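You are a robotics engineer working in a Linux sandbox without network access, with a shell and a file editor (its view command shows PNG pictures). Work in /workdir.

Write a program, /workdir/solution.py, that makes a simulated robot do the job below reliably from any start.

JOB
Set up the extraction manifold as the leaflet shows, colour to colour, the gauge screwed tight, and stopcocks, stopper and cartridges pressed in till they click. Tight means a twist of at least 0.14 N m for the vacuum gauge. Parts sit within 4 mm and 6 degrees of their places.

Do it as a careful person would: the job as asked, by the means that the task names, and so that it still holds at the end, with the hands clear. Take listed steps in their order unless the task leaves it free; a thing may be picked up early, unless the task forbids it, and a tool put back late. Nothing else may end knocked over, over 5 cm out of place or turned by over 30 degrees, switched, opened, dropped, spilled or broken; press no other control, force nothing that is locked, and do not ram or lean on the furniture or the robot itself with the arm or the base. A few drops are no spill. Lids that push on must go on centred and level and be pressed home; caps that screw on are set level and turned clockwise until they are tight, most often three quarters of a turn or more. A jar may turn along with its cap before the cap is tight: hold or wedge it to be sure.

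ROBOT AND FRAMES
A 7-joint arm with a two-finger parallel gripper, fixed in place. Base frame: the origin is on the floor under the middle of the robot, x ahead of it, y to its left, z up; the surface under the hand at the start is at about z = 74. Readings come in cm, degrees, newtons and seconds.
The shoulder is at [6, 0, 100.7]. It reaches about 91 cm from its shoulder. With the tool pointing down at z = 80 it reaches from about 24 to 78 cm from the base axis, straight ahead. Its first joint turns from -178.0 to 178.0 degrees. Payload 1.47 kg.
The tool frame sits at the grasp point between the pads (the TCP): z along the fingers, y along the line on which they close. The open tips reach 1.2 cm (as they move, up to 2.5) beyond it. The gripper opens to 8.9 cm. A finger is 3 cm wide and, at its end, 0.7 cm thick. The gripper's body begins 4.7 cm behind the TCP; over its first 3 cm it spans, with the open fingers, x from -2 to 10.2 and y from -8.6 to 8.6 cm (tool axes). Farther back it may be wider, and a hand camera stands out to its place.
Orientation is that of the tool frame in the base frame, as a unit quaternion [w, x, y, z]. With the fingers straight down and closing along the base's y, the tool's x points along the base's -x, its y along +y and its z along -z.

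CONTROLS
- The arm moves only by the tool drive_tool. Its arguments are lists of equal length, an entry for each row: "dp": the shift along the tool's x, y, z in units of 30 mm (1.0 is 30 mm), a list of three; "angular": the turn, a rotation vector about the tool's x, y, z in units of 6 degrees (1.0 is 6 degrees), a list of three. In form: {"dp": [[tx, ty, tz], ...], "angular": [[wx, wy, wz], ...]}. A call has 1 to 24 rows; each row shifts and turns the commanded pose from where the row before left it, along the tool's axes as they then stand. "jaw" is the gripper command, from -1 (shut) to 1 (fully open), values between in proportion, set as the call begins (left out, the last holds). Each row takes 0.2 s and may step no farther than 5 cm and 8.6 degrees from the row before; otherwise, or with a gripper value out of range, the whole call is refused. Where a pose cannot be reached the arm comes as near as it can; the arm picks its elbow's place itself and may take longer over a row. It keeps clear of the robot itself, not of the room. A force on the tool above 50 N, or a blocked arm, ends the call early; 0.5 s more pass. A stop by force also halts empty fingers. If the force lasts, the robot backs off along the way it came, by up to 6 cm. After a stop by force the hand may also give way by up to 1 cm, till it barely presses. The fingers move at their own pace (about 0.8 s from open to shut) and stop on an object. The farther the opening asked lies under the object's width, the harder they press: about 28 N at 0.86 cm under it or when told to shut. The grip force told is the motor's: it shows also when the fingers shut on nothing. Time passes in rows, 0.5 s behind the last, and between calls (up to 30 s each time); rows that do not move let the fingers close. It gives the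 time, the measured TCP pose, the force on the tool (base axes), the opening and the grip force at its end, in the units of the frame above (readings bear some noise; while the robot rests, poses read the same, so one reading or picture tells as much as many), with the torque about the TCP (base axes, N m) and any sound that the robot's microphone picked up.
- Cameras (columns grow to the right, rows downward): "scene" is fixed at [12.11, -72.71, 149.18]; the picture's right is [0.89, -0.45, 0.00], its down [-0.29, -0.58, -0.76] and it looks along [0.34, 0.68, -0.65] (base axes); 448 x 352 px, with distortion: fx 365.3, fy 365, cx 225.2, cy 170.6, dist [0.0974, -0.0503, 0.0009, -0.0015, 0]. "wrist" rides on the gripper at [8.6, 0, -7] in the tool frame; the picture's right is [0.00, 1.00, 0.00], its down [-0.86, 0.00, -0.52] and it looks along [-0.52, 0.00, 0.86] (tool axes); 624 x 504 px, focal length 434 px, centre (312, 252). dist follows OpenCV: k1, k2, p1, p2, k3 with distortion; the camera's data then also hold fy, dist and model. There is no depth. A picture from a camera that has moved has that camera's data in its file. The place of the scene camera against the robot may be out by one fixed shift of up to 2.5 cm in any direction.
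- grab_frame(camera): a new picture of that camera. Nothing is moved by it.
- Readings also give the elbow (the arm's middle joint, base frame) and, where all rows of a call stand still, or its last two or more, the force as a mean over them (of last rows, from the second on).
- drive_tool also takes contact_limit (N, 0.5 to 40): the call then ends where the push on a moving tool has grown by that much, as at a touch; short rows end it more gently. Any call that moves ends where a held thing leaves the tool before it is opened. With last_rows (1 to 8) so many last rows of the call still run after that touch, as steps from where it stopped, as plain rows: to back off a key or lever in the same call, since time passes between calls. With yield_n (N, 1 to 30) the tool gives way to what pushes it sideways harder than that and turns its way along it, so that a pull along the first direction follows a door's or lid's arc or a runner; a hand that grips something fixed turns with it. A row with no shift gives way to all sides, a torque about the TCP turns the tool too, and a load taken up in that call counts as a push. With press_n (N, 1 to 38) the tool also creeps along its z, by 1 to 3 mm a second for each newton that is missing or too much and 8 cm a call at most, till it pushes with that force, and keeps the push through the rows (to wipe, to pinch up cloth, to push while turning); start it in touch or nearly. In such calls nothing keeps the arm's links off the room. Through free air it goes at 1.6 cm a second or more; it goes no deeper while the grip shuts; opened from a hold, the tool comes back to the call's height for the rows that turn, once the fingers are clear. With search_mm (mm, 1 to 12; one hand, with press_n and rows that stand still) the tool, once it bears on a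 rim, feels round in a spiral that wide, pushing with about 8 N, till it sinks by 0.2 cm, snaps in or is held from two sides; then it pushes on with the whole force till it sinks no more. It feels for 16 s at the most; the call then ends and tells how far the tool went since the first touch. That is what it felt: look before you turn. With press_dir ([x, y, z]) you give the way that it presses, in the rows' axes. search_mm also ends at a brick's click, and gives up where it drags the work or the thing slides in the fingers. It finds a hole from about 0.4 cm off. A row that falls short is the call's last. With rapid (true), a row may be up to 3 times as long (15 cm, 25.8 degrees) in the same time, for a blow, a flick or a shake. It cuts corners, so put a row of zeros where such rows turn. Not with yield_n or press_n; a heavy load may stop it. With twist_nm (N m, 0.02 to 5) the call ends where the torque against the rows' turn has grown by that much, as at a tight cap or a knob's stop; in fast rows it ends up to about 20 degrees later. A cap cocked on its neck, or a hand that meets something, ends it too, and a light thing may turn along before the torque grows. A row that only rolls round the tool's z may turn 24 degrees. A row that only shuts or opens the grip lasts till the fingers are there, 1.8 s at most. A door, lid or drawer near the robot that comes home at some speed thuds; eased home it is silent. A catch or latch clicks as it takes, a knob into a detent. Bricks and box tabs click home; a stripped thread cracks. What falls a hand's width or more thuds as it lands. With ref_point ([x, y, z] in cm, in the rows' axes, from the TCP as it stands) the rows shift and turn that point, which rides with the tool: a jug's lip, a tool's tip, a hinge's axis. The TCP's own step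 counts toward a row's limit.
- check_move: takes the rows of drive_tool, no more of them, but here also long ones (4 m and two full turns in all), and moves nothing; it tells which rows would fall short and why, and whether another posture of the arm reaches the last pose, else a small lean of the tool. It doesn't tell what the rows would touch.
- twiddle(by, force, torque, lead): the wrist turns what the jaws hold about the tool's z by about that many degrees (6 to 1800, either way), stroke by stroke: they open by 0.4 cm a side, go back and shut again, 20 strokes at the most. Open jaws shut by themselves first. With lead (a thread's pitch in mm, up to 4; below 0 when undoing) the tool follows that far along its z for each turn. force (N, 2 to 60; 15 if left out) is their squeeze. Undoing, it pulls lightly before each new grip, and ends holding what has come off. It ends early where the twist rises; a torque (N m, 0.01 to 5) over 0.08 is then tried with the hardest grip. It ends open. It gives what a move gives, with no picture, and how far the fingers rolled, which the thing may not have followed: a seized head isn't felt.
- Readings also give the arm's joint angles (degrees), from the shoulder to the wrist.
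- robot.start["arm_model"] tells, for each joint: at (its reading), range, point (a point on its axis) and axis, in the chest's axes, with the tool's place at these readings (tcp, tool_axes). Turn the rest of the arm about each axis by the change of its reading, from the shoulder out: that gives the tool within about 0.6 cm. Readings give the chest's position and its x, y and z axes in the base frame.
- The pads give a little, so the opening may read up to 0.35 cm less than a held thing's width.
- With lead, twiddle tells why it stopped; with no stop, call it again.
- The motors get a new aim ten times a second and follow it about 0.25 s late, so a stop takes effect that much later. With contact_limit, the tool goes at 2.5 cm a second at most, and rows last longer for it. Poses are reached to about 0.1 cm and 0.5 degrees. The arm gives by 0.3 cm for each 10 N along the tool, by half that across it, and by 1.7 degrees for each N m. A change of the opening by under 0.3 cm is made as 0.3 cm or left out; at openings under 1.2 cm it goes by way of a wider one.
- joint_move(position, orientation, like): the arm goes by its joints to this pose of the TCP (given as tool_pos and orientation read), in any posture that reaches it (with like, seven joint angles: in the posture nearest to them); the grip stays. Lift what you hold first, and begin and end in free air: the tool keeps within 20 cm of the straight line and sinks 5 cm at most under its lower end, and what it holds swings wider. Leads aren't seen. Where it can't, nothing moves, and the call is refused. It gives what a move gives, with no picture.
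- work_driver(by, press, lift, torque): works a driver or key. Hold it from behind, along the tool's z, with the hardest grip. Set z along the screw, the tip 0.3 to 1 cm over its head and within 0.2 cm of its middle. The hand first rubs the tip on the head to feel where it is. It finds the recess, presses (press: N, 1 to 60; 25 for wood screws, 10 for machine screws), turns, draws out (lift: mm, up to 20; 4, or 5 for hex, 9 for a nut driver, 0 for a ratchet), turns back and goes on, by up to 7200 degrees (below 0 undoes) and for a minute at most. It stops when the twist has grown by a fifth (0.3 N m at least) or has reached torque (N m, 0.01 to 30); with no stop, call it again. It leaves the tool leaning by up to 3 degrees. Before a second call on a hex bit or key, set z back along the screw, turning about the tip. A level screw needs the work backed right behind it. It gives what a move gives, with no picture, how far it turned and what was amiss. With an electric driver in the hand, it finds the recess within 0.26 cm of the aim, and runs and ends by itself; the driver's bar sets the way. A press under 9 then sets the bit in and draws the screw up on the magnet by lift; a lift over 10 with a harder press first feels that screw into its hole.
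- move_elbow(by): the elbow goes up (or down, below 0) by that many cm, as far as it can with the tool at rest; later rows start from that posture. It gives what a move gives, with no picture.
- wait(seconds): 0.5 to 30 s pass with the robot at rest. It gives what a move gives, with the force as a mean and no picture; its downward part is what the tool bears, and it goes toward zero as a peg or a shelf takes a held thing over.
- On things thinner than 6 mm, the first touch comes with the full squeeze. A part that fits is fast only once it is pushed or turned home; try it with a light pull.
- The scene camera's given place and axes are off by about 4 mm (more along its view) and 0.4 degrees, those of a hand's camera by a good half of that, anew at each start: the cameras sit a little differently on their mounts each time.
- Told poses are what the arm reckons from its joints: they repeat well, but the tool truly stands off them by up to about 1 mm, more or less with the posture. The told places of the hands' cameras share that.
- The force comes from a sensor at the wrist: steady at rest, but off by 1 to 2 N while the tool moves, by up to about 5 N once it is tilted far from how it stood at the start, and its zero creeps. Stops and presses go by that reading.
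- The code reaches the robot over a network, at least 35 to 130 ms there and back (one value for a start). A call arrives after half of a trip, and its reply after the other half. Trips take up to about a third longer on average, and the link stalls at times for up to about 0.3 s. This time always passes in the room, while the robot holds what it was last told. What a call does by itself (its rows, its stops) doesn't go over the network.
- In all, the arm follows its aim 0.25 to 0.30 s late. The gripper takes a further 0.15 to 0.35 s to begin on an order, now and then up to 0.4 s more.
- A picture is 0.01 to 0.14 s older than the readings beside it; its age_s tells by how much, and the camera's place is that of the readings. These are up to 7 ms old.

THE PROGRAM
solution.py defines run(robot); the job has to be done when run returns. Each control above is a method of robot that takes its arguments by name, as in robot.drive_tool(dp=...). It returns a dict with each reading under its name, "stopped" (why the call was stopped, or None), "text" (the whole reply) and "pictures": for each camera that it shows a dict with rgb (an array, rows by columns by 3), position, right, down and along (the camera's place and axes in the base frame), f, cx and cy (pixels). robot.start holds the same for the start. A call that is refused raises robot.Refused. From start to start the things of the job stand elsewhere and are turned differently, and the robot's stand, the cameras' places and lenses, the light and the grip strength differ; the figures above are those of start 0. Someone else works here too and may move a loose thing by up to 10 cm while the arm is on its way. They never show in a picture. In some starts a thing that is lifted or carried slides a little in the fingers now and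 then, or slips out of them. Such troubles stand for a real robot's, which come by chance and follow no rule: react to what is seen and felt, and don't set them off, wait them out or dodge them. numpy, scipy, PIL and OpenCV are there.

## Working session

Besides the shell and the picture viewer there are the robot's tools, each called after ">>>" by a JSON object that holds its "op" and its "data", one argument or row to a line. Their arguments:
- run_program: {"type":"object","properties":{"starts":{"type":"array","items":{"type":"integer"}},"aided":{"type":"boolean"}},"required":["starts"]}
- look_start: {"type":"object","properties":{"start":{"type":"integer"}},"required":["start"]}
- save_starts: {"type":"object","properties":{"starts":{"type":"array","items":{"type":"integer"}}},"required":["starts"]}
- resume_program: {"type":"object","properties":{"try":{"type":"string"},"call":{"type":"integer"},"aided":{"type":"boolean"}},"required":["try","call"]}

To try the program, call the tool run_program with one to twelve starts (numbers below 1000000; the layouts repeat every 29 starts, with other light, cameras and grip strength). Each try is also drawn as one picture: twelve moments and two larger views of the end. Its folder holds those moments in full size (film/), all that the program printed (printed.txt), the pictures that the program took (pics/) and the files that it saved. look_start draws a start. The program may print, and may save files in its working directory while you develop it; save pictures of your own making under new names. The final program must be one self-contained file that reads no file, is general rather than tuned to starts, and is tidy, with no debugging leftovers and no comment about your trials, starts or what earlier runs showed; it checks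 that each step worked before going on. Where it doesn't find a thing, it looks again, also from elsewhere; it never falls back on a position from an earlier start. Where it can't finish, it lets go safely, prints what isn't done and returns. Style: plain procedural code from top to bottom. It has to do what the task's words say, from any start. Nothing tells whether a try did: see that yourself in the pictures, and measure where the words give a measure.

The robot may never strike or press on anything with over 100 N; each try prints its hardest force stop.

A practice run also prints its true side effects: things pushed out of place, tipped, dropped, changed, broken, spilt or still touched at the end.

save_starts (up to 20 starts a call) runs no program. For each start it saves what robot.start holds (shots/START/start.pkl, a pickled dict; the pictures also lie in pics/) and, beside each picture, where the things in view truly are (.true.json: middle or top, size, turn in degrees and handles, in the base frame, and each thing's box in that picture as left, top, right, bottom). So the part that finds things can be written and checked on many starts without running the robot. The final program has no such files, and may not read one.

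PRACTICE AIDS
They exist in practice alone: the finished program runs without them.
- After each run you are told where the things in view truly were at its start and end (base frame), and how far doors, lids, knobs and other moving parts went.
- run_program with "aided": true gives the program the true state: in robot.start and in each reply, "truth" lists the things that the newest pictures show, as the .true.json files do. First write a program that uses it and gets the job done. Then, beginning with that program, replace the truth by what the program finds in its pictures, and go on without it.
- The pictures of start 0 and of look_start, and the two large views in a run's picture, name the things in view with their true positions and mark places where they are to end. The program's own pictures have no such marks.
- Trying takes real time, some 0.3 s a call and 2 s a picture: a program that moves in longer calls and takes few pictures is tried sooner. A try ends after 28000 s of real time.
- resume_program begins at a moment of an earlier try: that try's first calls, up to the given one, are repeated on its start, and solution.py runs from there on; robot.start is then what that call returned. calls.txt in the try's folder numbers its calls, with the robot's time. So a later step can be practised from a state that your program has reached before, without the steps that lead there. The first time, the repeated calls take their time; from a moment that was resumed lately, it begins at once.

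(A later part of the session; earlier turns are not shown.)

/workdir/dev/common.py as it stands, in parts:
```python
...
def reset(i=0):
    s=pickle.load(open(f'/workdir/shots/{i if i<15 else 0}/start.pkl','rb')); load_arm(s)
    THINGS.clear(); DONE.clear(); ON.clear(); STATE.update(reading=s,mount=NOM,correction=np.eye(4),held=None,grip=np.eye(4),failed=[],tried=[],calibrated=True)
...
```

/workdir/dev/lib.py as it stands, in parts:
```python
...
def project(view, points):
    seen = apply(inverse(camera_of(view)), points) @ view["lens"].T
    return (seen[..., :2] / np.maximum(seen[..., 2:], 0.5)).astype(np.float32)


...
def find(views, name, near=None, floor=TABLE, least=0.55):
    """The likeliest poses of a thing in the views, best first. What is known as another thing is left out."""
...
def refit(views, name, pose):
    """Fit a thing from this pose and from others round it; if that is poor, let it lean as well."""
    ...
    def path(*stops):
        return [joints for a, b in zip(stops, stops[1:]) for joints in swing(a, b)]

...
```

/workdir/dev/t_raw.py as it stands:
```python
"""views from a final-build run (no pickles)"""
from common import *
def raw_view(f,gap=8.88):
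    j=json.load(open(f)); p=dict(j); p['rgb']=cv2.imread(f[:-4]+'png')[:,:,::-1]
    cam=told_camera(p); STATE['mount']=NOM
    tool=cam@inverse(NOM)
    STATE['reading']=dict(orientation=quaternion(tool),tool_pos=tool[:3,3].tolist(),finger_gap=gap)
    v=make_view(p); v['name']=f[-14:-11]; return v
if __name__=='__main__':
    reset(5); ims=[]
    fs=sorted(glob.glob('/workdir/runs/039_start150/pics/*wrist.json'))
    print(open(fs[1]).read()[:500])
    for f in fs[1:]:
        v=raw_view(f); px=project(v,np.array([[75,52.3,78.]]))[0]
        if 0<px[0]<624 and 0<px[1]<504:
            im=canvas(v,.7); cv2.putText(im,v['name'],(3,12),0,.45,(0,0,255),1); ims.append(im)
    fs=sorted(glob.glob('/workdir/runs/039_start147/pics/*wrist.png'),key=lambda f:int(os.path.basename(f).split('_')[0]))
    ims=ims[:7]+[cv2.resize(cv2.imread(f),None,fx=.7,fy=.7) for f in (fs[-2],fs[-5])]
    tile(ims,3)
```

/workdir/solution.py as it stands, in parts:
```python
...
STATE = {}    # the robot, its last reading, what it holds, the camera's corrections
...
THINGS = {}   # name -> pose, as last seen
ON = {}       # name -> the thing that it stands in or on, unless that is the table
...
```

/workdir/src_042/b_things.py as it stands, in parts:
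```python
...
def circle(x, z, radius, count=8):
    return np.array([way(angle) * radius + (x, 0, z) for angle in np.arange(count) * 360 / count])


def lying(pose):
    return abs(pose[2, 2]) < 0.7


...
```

```bash
cd /workdir && cat src/c_vision.py
```

```text
# ---------------------------------------------------------------- pictures

def told_camera(picture):
    return frame(np.array([picture["right"], picture["down"], picture["along"]]).T, picture["position"])


def fingertip(gap):
    """How far the fingers reach beyond the grasp point at this opening."""
    return np.interp(gap, [2.4, 4.0, 6.0, 7.5, 8.9], [2.5, 2.42, 2.15, 1.8, 1.2])


def make_view(picture):
    """A wrist picture with its white balanced, where it was taken, and what the hand hides in it."""
    rgb = picture["rgb"].astype(np.float32)
    lens = np.array([[picture["f"], 0, picture["cx"] - 0.5], [0, picture["f"], picture["cy"] - 0.5], [0, 0, 1]])
    if picture.get("dist") is not None:
        rgb = cv2.undistort(rgb, lens, np.array(picture["dist"], float))
    sample = rgb[::6, ::6].reshape(-1, 3)
    plain = sample[(np.ptp(sample, axis=1) < 0.3 * sample.max(1)) & (sample.min(1) > 40) & (sample.max(1) < 245)]
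    if len(plain) > 100:
        rgb /= np.median(plain / plain.mean(1, keepdims=True), axis=0).astype(np.float32)
    tool, rotation = tool_pose(), told_camera(picture)[:3, :3]
    lever = rotation @ STATE["mount"][:3, :3].T @ STATE["mount"][:3, 3]
    view = dict(rgb=rgb, lens=lens, tool=tool, told=frame(rotation, tool[:3, 3] + lever))
    gap = STATE["reading"]["finger_gap"]
    inner, tip = gap / 2 - 0.2, fingertip(gap)
    hulls = [apply(tool, corners((-1.8, 1.8, side * inner, side * (inner + thick), tip - 5.5, end)))
             for side in (-1, 1) for thick, end in ((1.2, tip + 0.3), (1.9, tip - 0.6), (4.0, tip - 3.0))]
    if STATE["held"]:
        hulls += [apply(tool @ STATE["grip"], corners(box)) for box in BOXES[kind_of(STATE["held"])]]
    view["fingers"] = stack([(tool, (-1.6, 1.6, side * (gap / 2 + 0.1), side * (gap / 2 + 1.3), tip - 6, tip))
                             for side in (-1, 1)])
    view["hidden"] = np.uint8(np.any([shadow(view, points) for points in hulls], axis=0))
    return view


def camera_of(view):
    return view["told"] @ STATE["correction"]


def project(view, points):
    seen = apply(inverse(camera_of(view)), points) @ view["lens"].T
    return (seen[..., :2] / np.maximum(seen[..., 2:], 0.5)).astype(np.float32)


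def shadow(view, points):
    """The pixels that the hull of these points covers."""
    hull = cv2.convexHull(np.int32(8 * project(view, points)))
    return cv2.fillConvexPoly(np.zeros(view["rgb"].shape[:2], np.uint8), hull, 1, shift=3) > 0


def at_height(view, pixel, z):
    """The point at this height that a pixel shows, or None."""
    camera = camera_of(view)
    ray = unit(camera[:3, :3] @ np.linalg.solve(view["lens"], [*pixel, 1.0]))
    return camera[:3, 3] + ray * (z - camera[2, 3]) / ray[2] if ray[2] < -0.4 else None


def layers_of(view):
    """Maps of each colour, brightness, plain ground, dark and white spots; blank where the hand is."""
    if "layers" not in view:
        rgb = cv2.GaussianBlur(view["rgb"], (0, 0), 0.6)
        hue, saturation, _ = cv2.split(cv2.cvtColor(rgb, cv2.COLOR_RGB2HSV))
        vivid = np.clip((saturation - 0.22) / 0.12, 0, 1) * np.clip((np.ptp(rgb, axis=2) - 8) / 6, 0, 1)
        layers = {colour: vivid * np.clip((26 - np.abs(wrap(hue - angle))) / 8, 0, 1)
                  for colour, angle in HUES.items()}
        light = np.log(rgb.mean(2) + 4)
        scale = view["lens"][0, 0] / max(camera_of(view)[2, 3] - TABLE - 2, 12)
        small, large = (np.ones((int(size * scale) | 1,) * 2, np.uint8) for size in (2.4, 5.0))
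        coarse = cv2.medianBlur(np.uint8(45 * light[::4, ::4]), int(2 * scale) | 1)
        usual = cv2.resize(coarse, light.shape[::-1]).astype(np.float32) / 45
        layers.update(light=light, vivid=vivid, pale=np.clip((light - usual - 0.15) / 0.15, -1, 1 - 2 * vivid),
                      plain=np.clip((0.4 - np.abs(light - usual)) / 0.15, 0, 1) * (1 - vivid),
                      dark=cv2.morphologyEx(light, cv2.MORPH_BLACKHAT, small) / 0.9,
                      white=cv2.morphologyEx(light, cv2.MORPH_TOPHAT, large) / 0.8 * (1 - vivid))
        view["layers"] = {key: np.where(view["hidden"] * (key != "vivid"), np.nan, layer).astype(np.float32)
                          for key, layer in layers.items()}
    return view["layers"]


def read(view, layer, points):
    pixels = project(view, points)
    return cv2.remap(layers_of(view)[layer], pixels[..., 0], pixels[..., 1], cv2.INTER_LINEAR, borderValue=np.nan)


# ---------------------------------------------------------------- finding things

def blobs(view, layer, smallest, largest, z):
    """The middles of a layer's blobs that, at this height, have an area in this range."""
    camera, found = camera_of(view), []
    for threshold in (0.5, 0.85):
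        _, _, stats, centres = cv2.connectedComponentsWithStats(np.uint8(layers_of(view)[layer] > threshold))
        for area, centre in zip(stats[1:, 4], centres[1:]):
            point = at_height(view, centre, z) if area > 5 else None
            if point is not None and all(np.linalg.norm(point - other) > 0.3 for other in found):
                depth = (point - camera[:3, 3]) @ camera[:3, 2]
                if smallest < area * (depth / view["lens"][0, 0]) ** 2 < largest:
                    found.append(point)
    return found


def match(views, tests, anchor, floor, guesses):
    """How well the views show a template on this floor, 0 to 1, for each guess (x, y, heading) of its anchor."""
    least, total = np.ones(len(guesses)), np.zeros(len(guesses))
    for layer, points, *rest in tests:
        alive = least > 0.15
        if not alive.any():
            break
        spin, origin = np.exp(1j * np.radians(guesses[alive, 2:])), guesses[alive, :1] + 1j * guesses[alive, 1:2]

        def values(points):
            flat = origin + spin * (points[:, 0] - anchor[0] + 1j * (points[:, 1] - anchor[1]))
            world = np.stack([flat.real, flat.imag, np.broadcast_to(floor + points[:, 2], flat.shape)], -1)
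            return np.hstack([read(view, layer, world) for view in views])

        passed = values(points)
        if layer == "light":
            passed = np.clip(1 + (passed - values(rest[0]) - np.log(rest[1])) / abs(0.5 * np.log(rest[1])), 0, 1)
        elif rest:
            passed = 1 - passed
        share = np.nansum(passed, 1) / np.maximum(np.isfinite(passed).sum(1), 0.9 * len(points))
        least[alive] = np.minimum(least[alive], share)
        total[alive] += share
    return 0.75 * least + 0.25 * total / len(tests)


def best_match(views, tests, anchor, point, leeway, headings):
    """The template's best score and frame with its anchor near this point."""
    steps, floor = np.linspace(-1, 1, 5), point[2] - anchor[2]
    guesses = spots(point[0] + leeway * steps, point[1] + leeway * steps, headings)
    spread = np.array([leeway / 2, leeway / 2, headings[1] - headings[0]])
    for _ in range(3):
        scores = match(views, tests, anchor, floor, guesses)
        best = guesses[scores.argmax()]
        if scores.max() < 0.25:
            break
        near = (scores > scores.max() - 0.02) & (np.abs(guesses - best) <= 2 * spread).all(1)
        best = guesses[near].mean(0)
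        guesses, spread = best + spots(steps, steps, steps) * spread, spread / 2
    return scores.max(), level((best[0], best[1], floor), best[2]) @ shift((-anchor[0], -anchor[1], 0))


def find(views, name, near=None, floor=TABLE, least=0.55):
    """The likeliest poses of a thing in the views, best first. What is known as another thing is left out."""
    others, found = opaque(root_of(name), *riders_of(root_of(name))), []
    for (layer, smallest, largest, anchor, leeway), tests, own in templates(name):
        doubtful = lying(own) and floor > TABLE or kind_of(name) == "tube"    # its pale ends may not show
        tests = tests[:2] if doubtful else tests
        points = np.vstack([test[1] for test in tests])
        step = np.clip(25 / np.linalg.norm((points - anchor)[:, :2], axis=1).max(), 2, 10)
        for view in views:
            for point in blobs(view, layer, smallest, largest, floor + anchor[2]):
                if near is not None and np.linalg.norm((point - near)[:2]) > MOVED + np.hypot(*anchor[:2]):
                    continue
                eye = camera_of(view)[:3, 3]
                if doubtful and floor != max(floors(point, 1.5 * (floor > TABLE))):
                    continue
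                if not in_sight(others, eye, [point + 1.3 * unit(point - eye) * (name == "gauge")]).all():
                    continue
                score, pose = best_match([view], tests, anchor, point, leeway, np.arange(0, 360, step))
                if score < least:
                    continue
                scores, point = [score], apply(pose, anchor)
                for other in views:
                    if (other is not view and np.isfinite(read(other, "light", apply(pose, points)[None])).all()
                            and in_sight(others, camera_of(other)[:3, 3], [point]).all()):
                        scores.append(best_match([other], tests, anchor, point, 0.3,
                                                 heading(pose[:3, 0]) + step * np.arange(-1, 2))[0])
                if np.mean(scores) > least:
                    found += [((sum(scores) + 0.5) / (len(scores) + 1) + 0.2 * score, turned(pose, anchor, spin) @ own)
                              for spin in (0, 180)[:1 + doubtful]]
    STATE["found"] = found  #DBG
    poses = []
    for _, pose in sorted(found, key=lambda one: -one[0]):
        if all(apart(pose, better) > 1.5 for better in poses):
            poses.append(pose)
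    return poses[:3]


def find_leaflet(views):
    """The leaflet stands behind the tank; its lower edge is a long white line on the table."""
    along = np.linspace(-20, 20, 15)
    tests = [("light", spots(along, 0.5, 0.9), spots(along, -1.2, 0), 1.3),
             ("light", spots([-20, -19, 19, 20], 0.6, 1.0), spots([-22.5, -23.5, 22.5, 23.5], 0, 0), 1.3)]
    tank = THINGS["tank"]
    tries = [best_match(views, tests, (0, 0, 0), apply(tank, (x, y, 0)), 2.0,
                        heading(tank[:3, 0]) + np.arange(-24, 25, 3))
             for x in range(-15, 16, 5) for y in range(10, 41, 5)]
    score, pose = max(tries, key=lambda one: one[0])
    return [pose] if score > 0.55 else []


# ---------------------------------------------------------------- measuring things

def outline(form, sizes, eye):
    """Points on a form's edges as seen from the eye, the way the edge runs there, and the way out."""
    spokes = circle(0, 0, 1, 24)
    around = np.cross(Z, spokes)
    if form == "ring":
        shown = slice(None, None, 1 if sizes[0] > 0.6 else 2) if unit(eye)[2] > 0.25 else slice(0)
        return sizes[0] * spokes[shown], around[shown], spokes[shown]
    if form == "plate":
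        length, width = sizes
        long = spots(np.arange(1 - length, length - 0.9, 0.5), [-width, width], 0)
        short = spots([-length, length], np.arange(1 - width, width - 0.9, 0.5), 0)
        outward = np.r_[np.sign(long * Y), np.sign(short * X)]
        return np.r_[long, short], np.cross(Z, outward), outward
    if form == "arc":    # the near part of a rim, or with a negative radius the far part
        z, radius, up = sizes
        shown = spokes @ way(heading(eye)) > 0.65
        return radius * spokes[shown] + Z * z, around[shown], np.tile(up * Z, (shown.sum(), 1))
    low, high, radius = sizes
    graze = radius / max(np.hypot(*eye[:2]), radius)
    facing = spokes @ way(heading(eye)) - graze
    sides = np.array([way(heading(eye) + side * np.degrees(np.arccos(graze))) for side in (-1, 1)])
    heights = np.linspace(low + 0.08 + 0.2 * (form == "pin"), high - 0.08, max(3, int((high - low) / 0.25)))
    pieces = [(radius * sides + Z * z, np.array([Z, Z]), sides) for z in heights]
    ends = {"sides": [], "pin": [(low, -1, 0.12)]}.get(form, [(low, -1, radius), (high, 1, radius)])
    for z, up, rim in ends:
        shown = facing < -0.2 if form != "sleeve" and (eye[2] - z) * up > 0 else facing > 0.2
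        shown &= (rim > 0.3) | (np.abs(facing) > 0.7) & (np.arange(24) % (1 if form == "pin" else 2) == 0)
        pieces.append((rim * spokes[shown] + Z * z, around[shown], up * Z + spokes[shown] * (form != "sleeve")))
    return [np.concatenate(column) for column in zip(*pieces)]


def behind_body(points, eye, low, radius):
    """Which points a part's own round body hides from the eye, all in the part's frame."""
    rays = points[:, None] + unit(eye - points)[:, None] * np.arange(0.1, 3, 0.15)[:, None]
    return ((np.hypot(rays[..., 0], rays[..., 1]) < radius - 0.04) & (rays[..., 2] > low) & (rays[..., 2] < 0)).any(1)


def trace(view, name, shape, pose, reach):
    """Look across each edge: its points in sight, their normals, how far off and how sharp it is, and which show."""
    eye, pieces = camera_of(view)[:3, 3], []
    for form, place, sizes, weights in shape:
        here = pose @ place
        points, runs, outward = outline(form, sizes, apply(inverse(here), eye))
        pieces.append([apply(here, points + 0.05 * step) for step in (0, runs, outward)]
                      + [np.tile(weights, (len(points), 1)), np.full(len(points), 5.0 if form == "plate" else 1.0)])
    points, ahead, outside, weights, stretch = [np.concatenate(column) for column in zip(*pieces)]
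    if kind_of(name) in PARTS:
        radius, body, _ = PARTS[kind_of(name)]
        free = ~behind_body(apply(inverse(pose), points), apply(inverse(pose), eye), -body, radius)
        points, ahead, outside, weights, stretch = [one[free] for one in (points, ahead, outside, weights, stretch)]
    if len(points) == 0:
        return points, np.zeros((0, 2)), np.zeros(0), np.zeros(0), np.zeros(0, bool)
    pixels = project(view, points)
    runs = unit(project(view, ahead) - pixels)
    normals = runs[:, ::-1] * [1, -1]
    normals *= np.sign(np.sum(normals * (project(view, outside) - pixels), 1, keepdims=True))
    steps = np.arange(-reach - 3, reach + 3.1, 0.5)
    across = pixels[:, None] + steps[:, None] * normals[:, None]
    profile = 0
    for along in np.linspace(-1, 1, 5):
        grid = (across + (along * stretch[:, None] * runs)[:, None]).astype(np.float32)
        profile += cv2.remap(view["rgb"], grid[..., 0], grid[..., 1], cv2.INTER_LINEAR,
                             borderMode=cv2.BORDER_REPLICATE) / 5
    fall = -2 * gaussian_filter1d(np.einsum("nsc,nc->ns", profile, weights), 1.6, order=1)
    if name == STATE["held"] and kind_of(name) in PARTS:    # the fingers shade it
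        fall *= np.clip(100 / profile.mean((1, 2)), 1, 4)[:, None]
    rows = np.arange(len(points))
    peak = 5 + (fall / (1 + (steps / (1.5 * reach)) ** 2))[:, 5:-5].argmax(1)
    before, top, after = fall[rows, peak - 1], fall[rows, peak], fall[rows, peak + 1]
    offset = steps[peak] + np.clip(0.25 * (before - after) / np.minimum(before - 2 * top + after, -1e-6), -1, 1)
    sharp = np.clip((top * np.sqrt(stretch) - 1.2) / 3, 0, 1) * (np.abs(steps[peak]) <= reach)
    grid = across[:, [len(steps) // 2 - 4, len(steps) // 2 + 4]].astype(np.float32)
    shown = ~cv2.remap(view["hidden"] * np.uint8(name != STATE["held"]), grid[..., 0], grid[..., 1],
                       cv2.INTER_NEAREST, borderValue=1).any(1)
    shown &= in_sight(view["fingers"] if name == STATE["held"] else opaque(name, *["brass"] * (name == "tank")),
                      eye, points)
    return points[shown], normals[shown], offset[shown], sharp[shown], shown


def fit(views, name, prior, axes, spread, reaches=(8, 5, 3, 2, 2), calibrate=False):
    """Move a thing till its edges lie on those in the views; gives its pose and the share that then fits.

    spread tells how far off the prior may be: along the three axes, then in turns about them.
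    To calibrate, the camera's correction is fitted as well.
    """
    spread = np.r_[spread[:3], np.radians(spread[3:]), [0.4] * 3, np.radians([0.4] * 3)]
    shape = edges(name)
    count, change, pose, share = 12 if calibrate else 6, np.zeros(12), prior, 0.0
    for reach in reaches:
        slopes, offsets, sharps, whole = [], [], [], 0
        for view in views:
            points, normals, offset, sharp, shown = trace(view, name, shape, pose, reach)
            camera = camera_of(view)
            seen = apply(inverse(camera), points)
            pull = np.c_[normals, -np.sum(normals * seen[:, :2], 1) / seen[:, 2]] * view["lens"][0, 0] / seen[:, 2:]
            world = pull @ camera[:3, :3].T
            slopes.append(np.c_[world @ axes, np.cross(points - pose[:3, 3], world) @ axes,
                                -pull, -np.cross(seen, pull)][:, :count])
            offsets.append(offset)
            sharps.append(sharp)
            whole += len(shown) * (kind_of(name) in PARTS and lying(pose) and name != STATE["held"])
        slope, offset, sharp = np.vstack(slopes), np.concatenate(offsets), np.concatenate(sharps)
        if len(offset) < 10:
            return prior, 0.0
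        stiffness, step = np.diag(spread[:count] ** -2.0), np.zeros(count)
        for tolerance in np.geomspace(reach, max(0.6, reach / 4), 6):
            weight = sharp / (1 + ((offset - slope @ step) / tolerance) ** 2) ** 2
            step = np.linalg.solve(slope.T * weight @ slope + stiffness,
                                   slope.T * weight @ offset - stiffness @ change[:count])
        share = np.sum(sharp * (np.abs(offset - slope @ step) < 1.0)) / max(len(offset), 0.8 * whole)
        change[:count] += step
        pose = frame(cv2.Rodrigues(axes @ change[3:6])[0] @ prior[:3, :3], prior[:3, 3] + axes @ change[:3])
        if calibrate:
            STATE["correction"] = frame(cv2.Rodrigues(change[9:])[0], change[6:9])
    return pose, share


def handle_score(view, pose):
    """How much white a stopcock's knob, hub and handle cover in the view, less what else they cover."""
    def rod(place, low, high, radius):
        return shadow(view, apply(pose @ place, np.r_[circle(0, low, radius, 16), circle(0, high, radius, 16)]))

    layers, across = layers_of(view), shift(-1.95 * Z) @ turn(Y, 90)
    body, knob = rod(np.eye(4), -3.0, 0, 0.6), rod(across, -0.8, -0.5, 0.34)
    handle = rod(across, 0.5, 0.95, 0.34) | rod(shift(1.08 * X), -2.55, -0.9, 0.15)
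    front, back = (handle, knob) if apply(inverse(pose), camera_of(view)[:3, 3])[0] > 0 else (knob, handle)
    return np.nansum(1 - 2 * layers["vivid"][front & body]) + np.nansum(layers["pale"][(front | back) & ~body])


def handle_side(views, name, pose):
    """A stopcock's pose, spun about its axis so that its handle is where the views show it."""
    return max((pose @ turn(Z, spin) for spin in range(0, 360, 10)),
               key=lambda guess: sum(handle_score(view, guess) for view in views))


def freedoms(tool, name, pose):
    """The axes along and about which a thing may be off this pose, by how much, and other poses it may have."""
    kind, held = kind_of(name), name == STATE["held"]
    if held and kind in PARTS:
        aside, along = unit(np.cross(tool[:3, 1], pose[:3, 2])), pose[:3, 2]
        axes, pivot = np.array([aside, np.cross(along, aside), along]).T, shift(apply(pose, -Z))
        slides = [shift(along * slid) @ pose for slid in (-0.3, 0.3, -0.6)]
        leans = [pivot @ turn(axes[:, int(kind == "cartridge")], angle) @ inverse(pivot) @ pose
                 for angle in (-5, 5, -10, 10)]
        if abs(tool[:3, 2] @ along) > 0.95:
            return axes, (0.06, 0.05, 0.4, 1, 0.5, 15), slides
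        if kind != "cartridge":
            return axes, (0.06, 0.05, 0.4, 4, 1.5, 1), slides + leans
        if apply(inverse(pose) @ tool, STATE["mount"][:3, 3])[2] < 0:    # only its flange's top shows how it leans
            return axes, (0.06, 0.05, 0.4, 4, 0.5, 1), slides
        return axes, (0.08, 0.05, 0.4, 4, 1.5, 1), slides + leans + [shift(aside * slid) @ pose for slid in (-0.4, 0.4)]
    if held:
        return tool[:3, :3], (0.5, 0.2, 0.5, 1, 0.6, 2), [shift(-Z * slid) @ pose for slid in (0.4, 0.8)]
    if kind in PARTS and lying(pose):
        return (site(pose)[:3, :3], (0.5, 0.5, 0.06, 15, 0.2, 10),
                [pose @ shift(Z * along) for along in (-0.4, 0.4)]
                + [turned(pose, (0, 0, -PARTS[kind][1] / 2), angle) for angle in (-14, 14, 180)])
    height, lean = 0.08 if STATE["calibrated"] else 0.6, 4 if ON.get(name) == "cartridge stand" else 0.3
    return (np.eye(3), (0.5, 0.5, height, lean, lean, 15 if kind in PARTS else 3),
            [turned(pose, GAUGE_PORT, side * angle) for angle in range(2, 32, 2) for side in (-1, 1)
             if kind == "tank" or kind == "lid" and name in DONE])


def refit(views, name, pose):
    """Fit a thing from this pose and from others round it; if that is poor, let it lean as well."""
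    held = name == STATE["held"]
    pose = pose if held else at_rest(name, pose)
    axes, spread, others = freedoms(views[0]["tool"], name, pose)
    fitted, share = pose, 0.0
    for prior in [pose] + others:
        other, more = fit(views, name, prior, axes, spread)
        if more > share + 0.1 * (held and share > 0):
            fitted, share = other, more
        if share > (0.55 if name in DONE else 0.75):
            break
    if kind_of(name) == "stopcock" and not held and ON.get(name) != "lid":
        fitted, share = fit(views, name, at_rest(name, handle_side(views, name, fitted)), axes, spread, (4, 3, 2, 2))
    if 0.2 < share < 0.65 and kind_of(name) in PARTS and lying(pose) and not held:
        leaning, more = fit(views, name, fitted, axes, np.maximum(spread, (0, 0, 0.4, 0, 6, 0)))
        lowest = min(apply(leaning - fitted, [(0, 0, 0), (0, 0, -PARTS[kind_of(name)][1])])[:, 2])
        if more > share + 0.15 and lowest > -0.12:
            note(f"leaning {share:.2f}")  #DBG
            fitted, share = leaning, more
    note(f"measure {name} {share:.2f} d{((fitted - pose)[:3, 3] @ axes).round(2)} r{(pose[:3, :3] @ turn_between(pose, fitted) @ axes).round(1)} at {fitted[:3, 3].round(2)}")  #DBG
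    return fitted, share


def measure(views, name, guesses=(), least=0.45):
    """Make a thing's pose exact from its edges; tells whether enough of them were found."""
    fitted, share = max((refit(views, name, pose) for pose in guesses or [THINGS[name]]), key=lambda one: one[1])
    if name == STATE["held"] or name in ON and kind_of(name) in PARTS:    # it is hemmed in, and dim
        least -= 0.17
    if share > least:
        if name == "lid" and name in DONE:
            move_to("tank", level((*fitted[:2, 3], TABLE), heading(fitted[:3, 0])))
        move_to(name, fitted)
        if name == STATE["held"]:
            STATE["grip"] = inverse(views[0]["tool"]) @ fitted
    return share > least


# ---------------------------------------------------------------- clearance

def stack(boxes):
    """Boxes, each with its pose, as arrays of rotations, middles and half sizes."""
    boxes = [(pose, np.reshape(box, (3, 2))) for pose, box in boxes]
    return (np.reshape([pose[:3, :3] for pose, _ in boxes], (-1, 3, 3)),
            np.reshape([apply(pose, box.mean(1)) for pose, box in boxes], (-1, 1, 3)),
            np.reshape([np.ptp(box, axis=1) / 2 for _, box in boxes], (-1, 1, 3)))


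def distances(boxes, points):
    """Each point's distance from the nearest box, below zero inside it."""
    rotations, middles, halves = boxes
    beyond = np.abs((points - middles) @ rotations) - halves
    return (np.linalg.norm(np.maximum(beyond, 0), axis=2) + np.minimum(beyond.max(2), 0)).min(0, initial=99)


def in_sight(boxes, eye, points):
    """Which points no box hides from the eye."""
    rotations, middles, halves = boxes
    start, rays = (eye - middles) @ rotations, (np.asarray(points) - eye) @ rotations + 1e-9
    faces = np.array([(-halves - start) / rays, (halves - start) / rays])
    entry, leave = faces.min(0).max(2), faces.max(0).min(2)
    return ~((entry < leave) & (entry < 0.997) & (leave > 0)).any(0)


def hand_points(gap):
    """Points all over the hand in the tool frame, each with the room that it needs."""
    tip, half = fingertip(gap), gap / 2
    fingers = np.vstack([spots(np.linspace(-1.6, 1.6, 5), [half, half + 0.7], tip - np.array([0, 0.8, 1.8, 3])),
                         spots([-0.8, 0, 0.8], half + 1.3, tip - np.array([0.9, 1.8, 3]))])
    knuckle = 5.0 + 0.36 * gap
    body = np.vstack([spots([-1.4, 1.4], [half + 0.4, half + 2.0], tip - 4.2),
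                      spots([-1.4, 1.4], (half + 2.0 + knuckle) / 2, tip - 5.8),
                      spots([-1.6, 1.6], knuckle, [-5.2, -7.5]),
                      spots([-2.0, 0.6, 3.2], [1.2, 3.0, 4.8], [-5.2, -7.6, -10, -12.5, -15]),
                      spots(-5.1, 1.2, [-8.8, -11.6]), spots([5.5, 8.2, 10.5], 1.0, [-6.9, -9.5])])
    points = np.r_[fingers, body]
    room = np.r_[np.full(len(fingers), ARM["berth"]), np.full(len(body), 1.0)]
    return np.r_[points, points * (1, -1, 1)], np.r_[room, room]


def arm_points(joints):
    """Balls that cover the wrist and the forearm: their middles and radii."""
    tool, points, axes = forward(joints)
    forearm = unit(points[3] - points[5])
    balls = [(apply(tool, (0, 0, z)), 5.0) for z in (-17, -21, -25, -28)]
    balls += [(points[5] + forearm * back + axes[5] * side, 5.2) for back in (0, 6, 12) for side in (-4.5, 0, 4.5)]
    balls += [(points[5] + forearm * back, 7.5) for back in (18, 24, 30)]
    return [np.array(column) for column in zip(*balls)]


def load_points(name):
    """Points all over a thing's boxes, in its own frame."""
    return np.vstack([spots(*[np.linspace(low, high, 2 + int((high - low) / 2.5))
                              for low, high in np.reshape(box, (3, 2))]) for box in BOXES[kind_of(name)]])


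def surroundings(*leave_out):
    return stack([(pose, box) for name, pose in THINGS.items() if name not in (*leave_out, STATE["held"])
                  for box in BOXES[kind_of(name)]])


def opaque(*leave_out):
    return surroundings("tank", "table's end", *leave_out)


def room_for(boxes, points, needs=0.0, low=False):
    """The room left round these points. For work low down, the table counts only where they meet it."""
    over_table = np.min(points[:, 2] - TABLE + 0.2 - needs)
    return min(np.min(distances(boxes, points) - needs), over_table * (20 if low else 1))


def clearance(boxes, pose, gap, load=None, joints=None, low=False):
    """The room left round hand, arm and load with the tool at this pose; -9 if it cannot go there."""
    points, needs = hand_points(gap)
    room = room_for(boxes, apply(pose, points), needs, low)
    if load is not None:
        room = min(room, room_for(boxes, apply(pose, load)))
    if joints is None and room > -1:
        joints = posture(pose)
    return -9.0 if joints is None else min(room, room_for(boxes, *arm_points(joints)))
```

View /workdir/runs/042_start160/film.png

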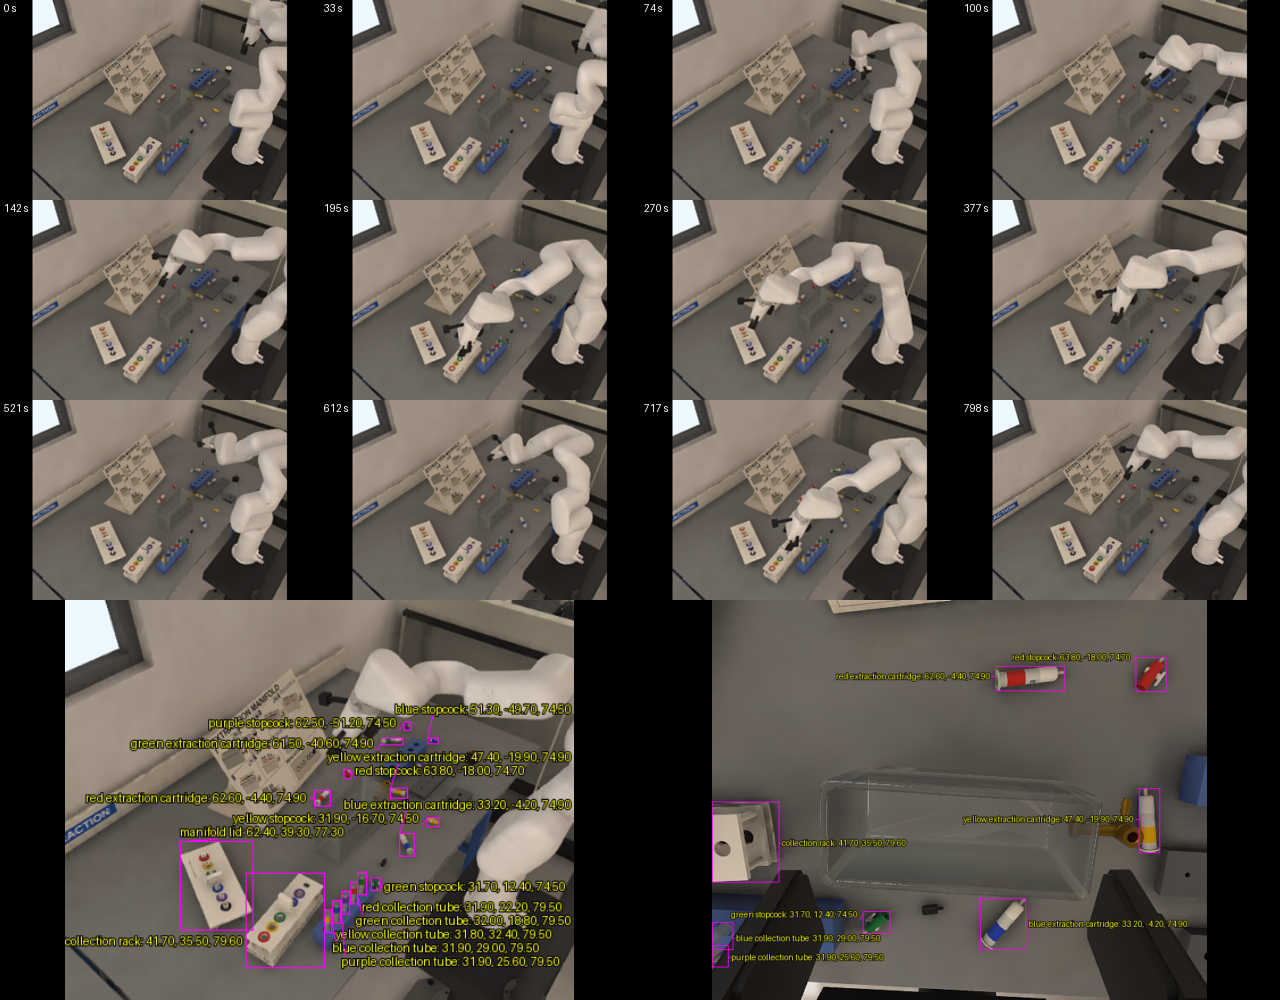

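View /workdir/runs/042_start156/film.png

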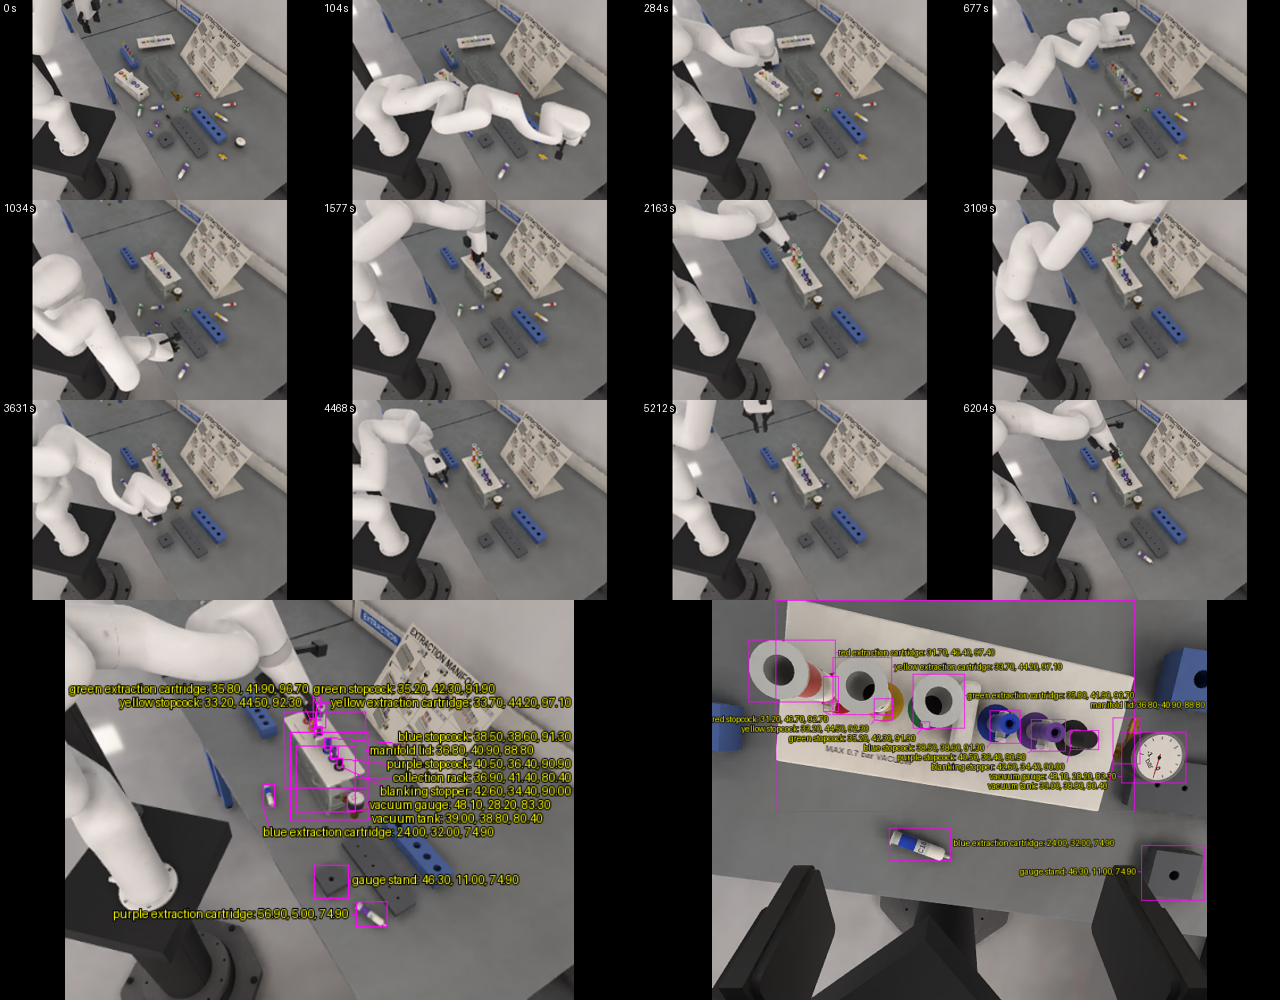

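```bash
cd /workdir/dev && cat > t_g.py <<'EOF'
from t_raw import *
import time
ims=[]
for s,lay in ((160,15),(161,16)):
    reset(lay)
    print(s,[k for k in THINGS])
    fs=sorted(glob.glob(f'/workdir/runs/042_start{s}/pics/*wrist.json'),key=lambda f:int(os.path.basename(f).split('_')[0]))
    THINGS.clear(); ON.clear(); STATE['correction']=np.eye(4)
    vs=[raw_view(f) for f in fs[1:26]]
    print([tuple(v['tool'][:3,3].round().astype(int).tolist()) for v in vs])
    sv=vs[:13]
    ps=find(sv,'gauge')
    print('found',[(p[:3,3].round(1).tolist(),bool(lying(p))) for p in ps])
    p=ps[0]; n=0
    for f,v in zip(fs[1:],vs):
        px=project(v,p[:3,3][None])[0]
        if 20<px[0]<604 and 20<px[1]<484:
            THINGS['gauge']=p
            STATE['calibrated']=False
            gs=find([v],'gauge',p[:3,3])
            r=[refit([v],'gauge',g) for g in gs+[p]]
            print(os.path.basename(f),px.round(),[(q[:3,3].round(1).tolist(),round(sh,2)) for q,sh in r])
            if n<3 or f in fs[19:]:
                im=cv2.imread(f[:-4]+'png'); cv2.circle(im,tuple(int(a) for a in px),30,(0,0,255),1); cv2.putText(im,f'{s} '+os.path.basename(f),(3,16),0,.6,(0,0,255),2); ims.append(cv2.resize(im,None,fx=.7,fy=.7)); n+=1
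while len(ims)%3: ims.append(ims[0]*0)
cv2.imwrite('/workdir/v/g.png',np.vstack([np.hstack(ims[i:i+3]) for i in range(0,len(ims),3)]))
EOF
timeout 60 python t_g.py 2>&1 | grep -v "measure gauge" | cut -c1-600; grep -n -i -B1 -A4 "gauge" ../src/b_things.py | cut -c1-170 | head -120
```

```text
160 []
[(37, 32, 105), (47, 17, 105), (50, 0, 105), (60, 0, 104), (56, 21, 104), (44, 39, 104), (47, -17, 105), (37, -32, 105), (22, -41, 105), (25, -50, 104), (43, -39, 104), (56, -21, 104), (38, -30, 93), (41, -34, 88), (40, -34, 88), (38, -40, 86), (36, -28, 86), (42, -32, 88), (48, -30, 86), (35, 22, 94), (20, 25, 93), (42, 0, 104), (41, -47, 89), (44, -51, 84), (41, -48, 89)]
found [([43.7, -51.3, 78.8], False), ([43.0, -23.0, 76.0], True), ([66.6, 39.5, 76.0], True)]
Traceback (most recent call last):
  File "/workdir/dev/t_g.py", line 21, in <module>
    r=[refit([v],'gauge',g) for g in gs+[p]]
       ~~~~~^^^^^^^^^^^^^^^
  File "/workdir/dev/lib.py", line 886, in refit
    note(f"measure {name} {share:.2f} d{((fitted - pose)[:3, 3] @ axes).round(2)} r{(pose[:3, :3] @ turn_between(pose, fitted) @ axes).round(1)} at {fitted[:3, 3].round(2)}")  #DBG
    ~~~~^^^^^^^^^^^^^^^^^^^^^^^^^^^^^^^^^^^^^^^^^^^^^^^^^^^^^^^^^^^^^^^^^^^^^^^^^^^^^^^^^^^^^^^^^^^^^^^^^^^^^^^^^^^^^^^^^^^^^^^^^^^^^^^^^^^^^^^^^^^^^^^^^^^^^^^^^^^^^^^^^^^^^^
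  File "/workdir/dev/lib.py", line 996, in note
    STATE.setdefault("log", []).append(f"{STATE.get('calls', 0)} t{STATE['reading']['t']:.0f} {text}")  #DBG
                                                                   ~~~~~~~~~~~~~~~~^^^^^
KeyError: 't'
3-# ---------------------------------------------------------------- the things
4:# Things that stand have their origin on the table, x toward the gauge's end and y to the back.
5-# Small parts have it in the middle of their top, with z up and x toward a stopcock's handle.
6-
7-HUES = {"red": 4, "yellow": 42, "green": 135, "blue": 226, "purple": 274}
8-PLACES = {"red": -8.5, "yellow": -5.5, "green": -2.5, "blue": 2.5, "purple": 5.5, "black": 8.5}
9:GAUGE_PORT = np.array([17.23, 0.0, 7.85])
10-HOLES = {"tube stand": (3.4 * np.arange(-2, 3), 4.0, 0.9),          # places along x, height, radius
11-         "cartridge stand": (3.6 * np.arange(-2, 3), 3.5, 0.875),
12-         "stopcock stand": (3.2 * np.arange(-2.5, 3), 1.6, 0.28),
13:         "gauge stand": (np.zeros(1), 1.9, 0.55)}
14-PARTS = {"stopcock": (0.6, 3.0, 3.8), "stopper": (0.6, 1.9, 2.7),    # radius, body's length, whole length
15:         "cartridge": (0.78, 6.4, 7.4), "tube": (0.8, 9.0, 10.0), "gauge": (2.05, 2.65, 4.8)}
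16-CLICKING = ("stopper", "stopcock", "cartridge")
17-LYING = {"stopcock": (0.6, 0), "stopper": (0.6, 0), "cartridge": (1.05, 2.7),    # the top's height, the axis' dip
18:         "tube": (0.8, 0), "gauge": (2.05, 0)}
19-SEATS = {  # (part, base): how high the part's origin sits over the base's, and how deep the part goes in
20:    ("brass", "tank"): (0, 0), ("gauge", "brass"): (11.6, 1.05), ("gauge", "gauge stand"): (5.6, 1.1),
21-    ("rack", "tank"): (0.8, 12.0), ("lid", "tank"): (10.0, 2.8),
22-    ("tube", "rack"): (10.5, 5.7), ("tube", "tube stand"): (10.5, 3.5),
23-    ("stopper", "lid"): (6.9, 0.8), ("stopper", "stopcock stand"): (3.48, 0.8),
24-    ("cartridge", "stopcock"): (6.6, 0.8), ("cartridge", "cartridge stand"): (7.9, 3.0),
--
38-    "stopcock stand": [(-10.9, 10.9, -2.9, 2.9, 0, 1.6)],
39:    "gauge stand": [(-2.85, 2.85, -2.85, 2.85, 0, 1.9)],
40-    "stopcock": [(-0.6, 0.6, -0.6, 0.6, -3.8, 0), (-0.8, 1.2, -0.35, 0.35, -2.5, -0.9)],
41-    "stopper": [(-0.6, 0.6, -0.6, 0.6, -2.7, 0)],
42-    "cartridge": [(-0.8, 0.8, -0.8, 0.8, -7.4, 0), (-1.05, 1.05, -1.05, 1.05, -0.25, 0)],
43-    "tube": [(-0.8, 0.8, -0.8, 0.8, -10, 0)],
44:    "gauge": [(-2.05, 2.05, -2.05, 2.05, -2.65, 0), (-0.7, 0.7, -0.7, 0.7, -4.8, -2.65)]}
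45-MOVED = 13.0    # how far from its last place a loose thing is looked for
46-LIGHT = np.ones(3) / 3
47-ACROSS = np.array([[0, 0, -1.0], [1, 0, 0], [0, -1, 0]])    # a lying part's axes, its tip along x
48-
--
102-    """The thing on which a part belongs in the end."""
103:    return {"gauge": "brass", "rack": "tank", "lid": "tank", "tube": "rack", "stopper": "lid", "stopcock": "lid",
104-            "cartridge": f"{colour_of(name)} stopcock"}[kind_of(name)]
105-
106-
107-def sockets_for(name):
--
131-    else:
132:        places = [GAUGE_PORT[0] * (base == "brass")]
133-    spins = [0] if base == "tank" else [-90] if (kind, base) == ("stopcock", "lid") else range(0, 360, 15)
134-    return [level((x, 0, SEATS[kind, kind_of(base)][0]), spin) for x in places for spin in spins]
135-
136-
--
231-                 shift(-0.95 * X) @ laid(kind))]
232:    if kind == "gauge":
233-        return [(("white", 6.0, 14.0, (0, 0, 4.8), 0.4),
234-                 [("light", circle(0, 4.8, 1.25, 16), circle(0, 4.8, 2.02, 16), 1.7),
235-                  ("light", circle(0, 4.8, 1.25, 16), circle(0, 4.8, 2.8, 16), 1.25)],
236-                 shift((0, 0, 4.8))),
--
276-                 np.eye(4))]
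277:    if kind == "gauge stand":
278-        inside = np.r_[spots([-2.2, 2.2], [-2, 0, 2], z), spots([-2, 0, 2], [-2.2, 2.2], z)]
279-        outside = np.r_[spots([-4.3, 4.3], [-2, 0, 2], z), spots([-2, 0, 2], [-4.3, 4.3], z)]
280-        return [(("dark", 0.5, 1.6, (0, 0, z), 0.2),
281-                 [("light", circle(0, z, 1.0), circle(0, z, 0.3), 1.6), ("light", outside, inside, 1.15),
--
307-        return [("sleeve", here, (-3.18, -0.92, 0.82), paint - 0.7 * LIGHT * (colour_of(name) != "yellow"))]
308:    if kind == "gauge":
309-        return [("ring", here, (1.89,), LIGHT), ("sleeve", here, (-2.6, -0.66, 2.12), -LIGHT),
310-                ("rod", here, (-4.8, -3.8, 0.45), tint("yellow")), ("sides", here, (-3.6, -2.8, 0.82), tint("yellow"))]
311-    if kind == "brass":
312:        return [("ring", shift(GAUGE_PORT), (0.5,), -LIGHT),
313:                ("sides", shift(GAUGE_PORT), (-3.1, -0.1, 0.98), tint("yellow")),
314-                ("sides", shift((0, 0, 5.8)) @ turn(Y, 90), (12.8, 15.8, 0.57), tint("yellow")),
315:                ("sides", shift((GAUGE_PORT[0], 0, 5.7)) @ turn(X, -90), (1.3, 3.8, 0.38), tint("yellow"))]
316-    if kind == "tank":
317-        return edges("brass") + [("plate", shift((0, 0, 12.77)), (11.69, 4.72), -LIGHT)]
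318-    _, length, _, width, _, z = BOXES[kind][0]
319-    if kind == "rack":
```

View /workdir/v/g.png

```text
The path /workdir/v/g.png does not exist. Please provide a valid path.
```

```bash
cd /workdir && grep -n '"lid"' src/g_handling.py src/f_planning.py | cut -c1-170; sed -n '/^def set_down/,/^def [a-z_]*(.*$/p' src/g_handling.py | head -5; grep -n "^def " src/g_handling.py; sed -n '/^def carry/,$p' src/g_handling.py | head -90
```

```text
src/g_handling.py:88:    return "lid" if kind_of(base) == "stopcock" else base
src/g_handling.py:123:        if (kind_of(name), base) == ("stopcock", "lid"):
src/g_handling.py:280:    pose, boxes, load = THINGS["lid"], surroundings("lid"), load_points("lid")
src/g_handling.py:288:            grasp("lid", hold)
src/f_planning.py:11:FINS = {"rack": (11.3, 4.0, 2.8, 2.8), "lid": (6.6, 4.4, 1.25, 2.2)}    # height, length, grip on faces and on ends
9:def rise(height):
14:def lower(goal, mouth=0.0):
23:def press(force, rows=6):
30:def grasp(name, hold):
67:def let_go(base):
75:def check_handle(view, name):
86:def guide_to(base):
91:def line_up(name, base, seat):
133:def sink(name, target):
142:def press_till_click(name, forces):
152:def stands_loose(name, target):
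161:def insert(name, base, seat):
198:def push_home(name):
214:def screw_tight():
231:def put(name, base, seat):
254:def carry(name, hold, base, seat):
262:def put_back(name):
278:def pull_lid_near():
294:def nudge(name):
312:def make_room(name):
def carry(name, hold, base, seat):
    """Take a thing and put it in a seat. Unless all of that works, the hold stays on the list of failed ones."""
    grasp(name, hold)
    rise(depth_in(name, STATE["source"]) + 0.8)
    put(name, base, seat)
    STATE["failed"].pop()


def put_back(name):
    """Set the held thing down where it is safe: in the stand that it came from, or on the table."""
    base = STATE["source"]
    if base:
        cost, seat = best_seat(name, STATE["grip"], STATE["width"], base)
    else:
        same = dict(tool=inverse(site(STATE["rest"])) @ STATE["rest"] @ inverse(STATE["grip"]), width=STATE["width"])
        cost, seat = best_spot(name, STATE["grip"], STATE["width"], STATE["rest"], same)
    try:
        if cost < np.inf:
            put(name, base, seat)
    finally:
        if STATE["held"]:
            put(name, None, STATE["rest"])


def pull_lid_near():
    """Pinch an end port of the lid, whose grip is out of reach, and slide it toward the robot."""
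    pose, boxes, load = THINGS["lid"], surroundings("lid"), load_points("lid")
    hold = rank(boxes, pose, [holding((x, 0, 4.15), hand(angle, pitch), 1.3, pitch / 15, False) for x in (-8.5, 8.5)
                              for angle in range(0, 360, 15) for pitch in (24, 36, 48, 60)], 0)[0]
    for length, aside in itertools.product((12, 8, 4), (0, 25, -25, 50, -50)):
        slide = -length * way(bearing(pose[:3, 3])[0] + aside)
        if hold["cost"] < np.inf and all(
                distances(boxes, apply(shift(slide * share) @ pose, load)).min() > 1.5
                and clearance(boxes, shift(slide * share) @ pose @ hold["tool"], 2.5) > 0.5 for share in (0.3, 0.6, 1)):
            grasp("lid", hold)
            glide(shift(slide + 0.1 * Z) @ tool_pose(), 0.5, contact_limit=10)
            return let_go(None)
    raise RuntimeError("the lid is out of reach")


def nudge(name):
    """Push a part on the table toward free room with the shut fingertips; tells whether there was a way to."""
    limits = dict(ARM)
    cost, start, push = best_push(name) if on_table(name) else (np.inf, None, None)
    if cost == np.inf:
        ARM.update(limits)
        return False
    back, ARM["ease"] = shift(4 * unit(Z - start[:3, 2])), -0.2
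    STATE["failed"].append(start)
    set_jaws(0)
    travel(back @ start)
    if glide(start, 0.5, contact_limit=3) and glide(shift(push) @ start, 0.5, contact_limit=3):
        THINGS[name] = shift(push) @ THINGS[name]
        mark_fallen(name, False)
    glide(back @ tool_pose(), 0.6, contact_limit=12)
    return True


def make_room(name):
    """Set aside a part that lies in the way of the hand, or else push this one clear."""
    for other in neighbours(name):
        locate(other)
        move = plan(other, aside=True)
        if move:
            return carry(other, *move)
    if not nudge(name):
        raise RuntimeError(f"there is no way to take the {name}")
```

```bash
cd /workdir/dev && sed -i 's/finger_gap=gap)/finger_gap=gap,t=0)/' t_raw.py && timeout 60 python t_g.py 2>&1 | grep -v "measure gauge" | cut -c1-420
```

```text
160 []
[(37, 32, 105), (47, 17, 105), (50, 0, 105), (60, 0, 104), (56, 21, 104), (44, 39, 104), (47, -17, 105), (37, -32, 105), (22, -41, 105), (25, -50, 104), (43, -39, 104), (56, -21, 104), (38, -30, 93), (41, -34, 88), (40, -34, 88), (38, -40, 86), (36, -28, 86), (42, -32, 88), (48, -30, 86), (35, 22, 94), (20, 25, 93), (42, 0, 104), (41, -47, 89), (44, -51, 84), (41, -48, 89)]
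found [([43.7, -51.3, 78.8], False), ([43.0, -23.0, 76.0], True), ([66.6, 39.5, 76.0], True)]
040_wrist.json [112. 282.] [([43.9, -51.2, 79.0], np.float64(0.77)), ([43.8, -51.2, 79.0], np.float64(0.75))]
044_wrist.json [410. 262.] [([43.7, -51.3, 78.9], np.float64(0.89)), ([43.7, -51.3, 78.9], np.float64(0.89))]
096_wrist.json [311. 204.] [([43.7, -51.3, 79.2], np.float64(0.86)), ([43.7, -51.3, 79.2], np.float64(0.86))]
101_wrist.json [307. 278.] [([39.5, -47.9, 76.0], np.float64(0.14)), ([43.5, -51.4, 78.9], np.float64(0.01))]
106_wrist.json [307. 214.] [([38.5, -50.7, 76.0], np.float64(0.43)), ([43.7, -51.3, 78.8], 0.0)]
161 []
[(37, 32, 105), (47, 17, 105), (50, 0, 105), (60, 0, 104), (56, 21, 104), (44, 39, 104), (26, 50, 104), (22, 41, 105), (47, -17, 106), (37, -32, 105), (44, -39, 104), (56, -21, 104), (41, -20, 93), (47, -19, 88), (45, -19, 88), (45, -26, 85), (42, -16, 87), (46, -17, 88), (51, -13, 85), (33, 31, 94), (24, 33, 94), (47, 13, 104), (39, -7, 89), (40, -3, 84), (39, -8, 89)]
found [([39.5, -2.9, 78.8], False), ([39.4, 13.4, 76.0], True), ([81.4, -9.7, 76.0], True)]
005_wrist.json [584. 475.] [([39.5, -2.9, 78.8], 0.0)]
008_wrist.json [485. 397.] [([38.7, 13.7, 76.1], np.float64(0.33)), ([39.5, -2.9, 78.8], 0.0)]
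012_wrist.json [343. 357.] [([39.5, -2.9, 78.9], np.float64(0.81)), ([39.1, 8.8, 76.0], np.float64(0.22)), ([39.5, -2.9, 78.9], np.float64(0.81))]
034_wrist.json [195. 373.] [([39.6, -2.8, 78.8], np.float64(0.84)), ([39.6, -2.8, 78.8], np.float64(0.84))]
038_wrist.json [ 75. 438.] [([39.5, -2.9, 78.8], 0.0)]
053_wrist.json [111. 430.] [([39.5, -2.9, 78.8], 0.0)]
086_wrist.json [464. 402.] [([43.2, 15.2, 76.0], np.float64(0.17)), ([39.5, -3.0, 78.8], np.float64(0.79))]
089_wrist.json [313. 209.] [([39.4, -3.1, 79.0], np.float64(0.81)), ([39.4, -3.1, 79.0], np.float64(0.81))]
095_wrist.json [309. 279.] [([33.4, -4.1, 76.0], np.float64(0.37)), ([39.5, -2.7, 78.7], np.float64(0.07))]
100_wrist.json [308. 206.] [([32.7, -4.6, 76.0], np.float64(0.29)), ([39.3, -2.7, 78.8], np.float64(0.08))]
```

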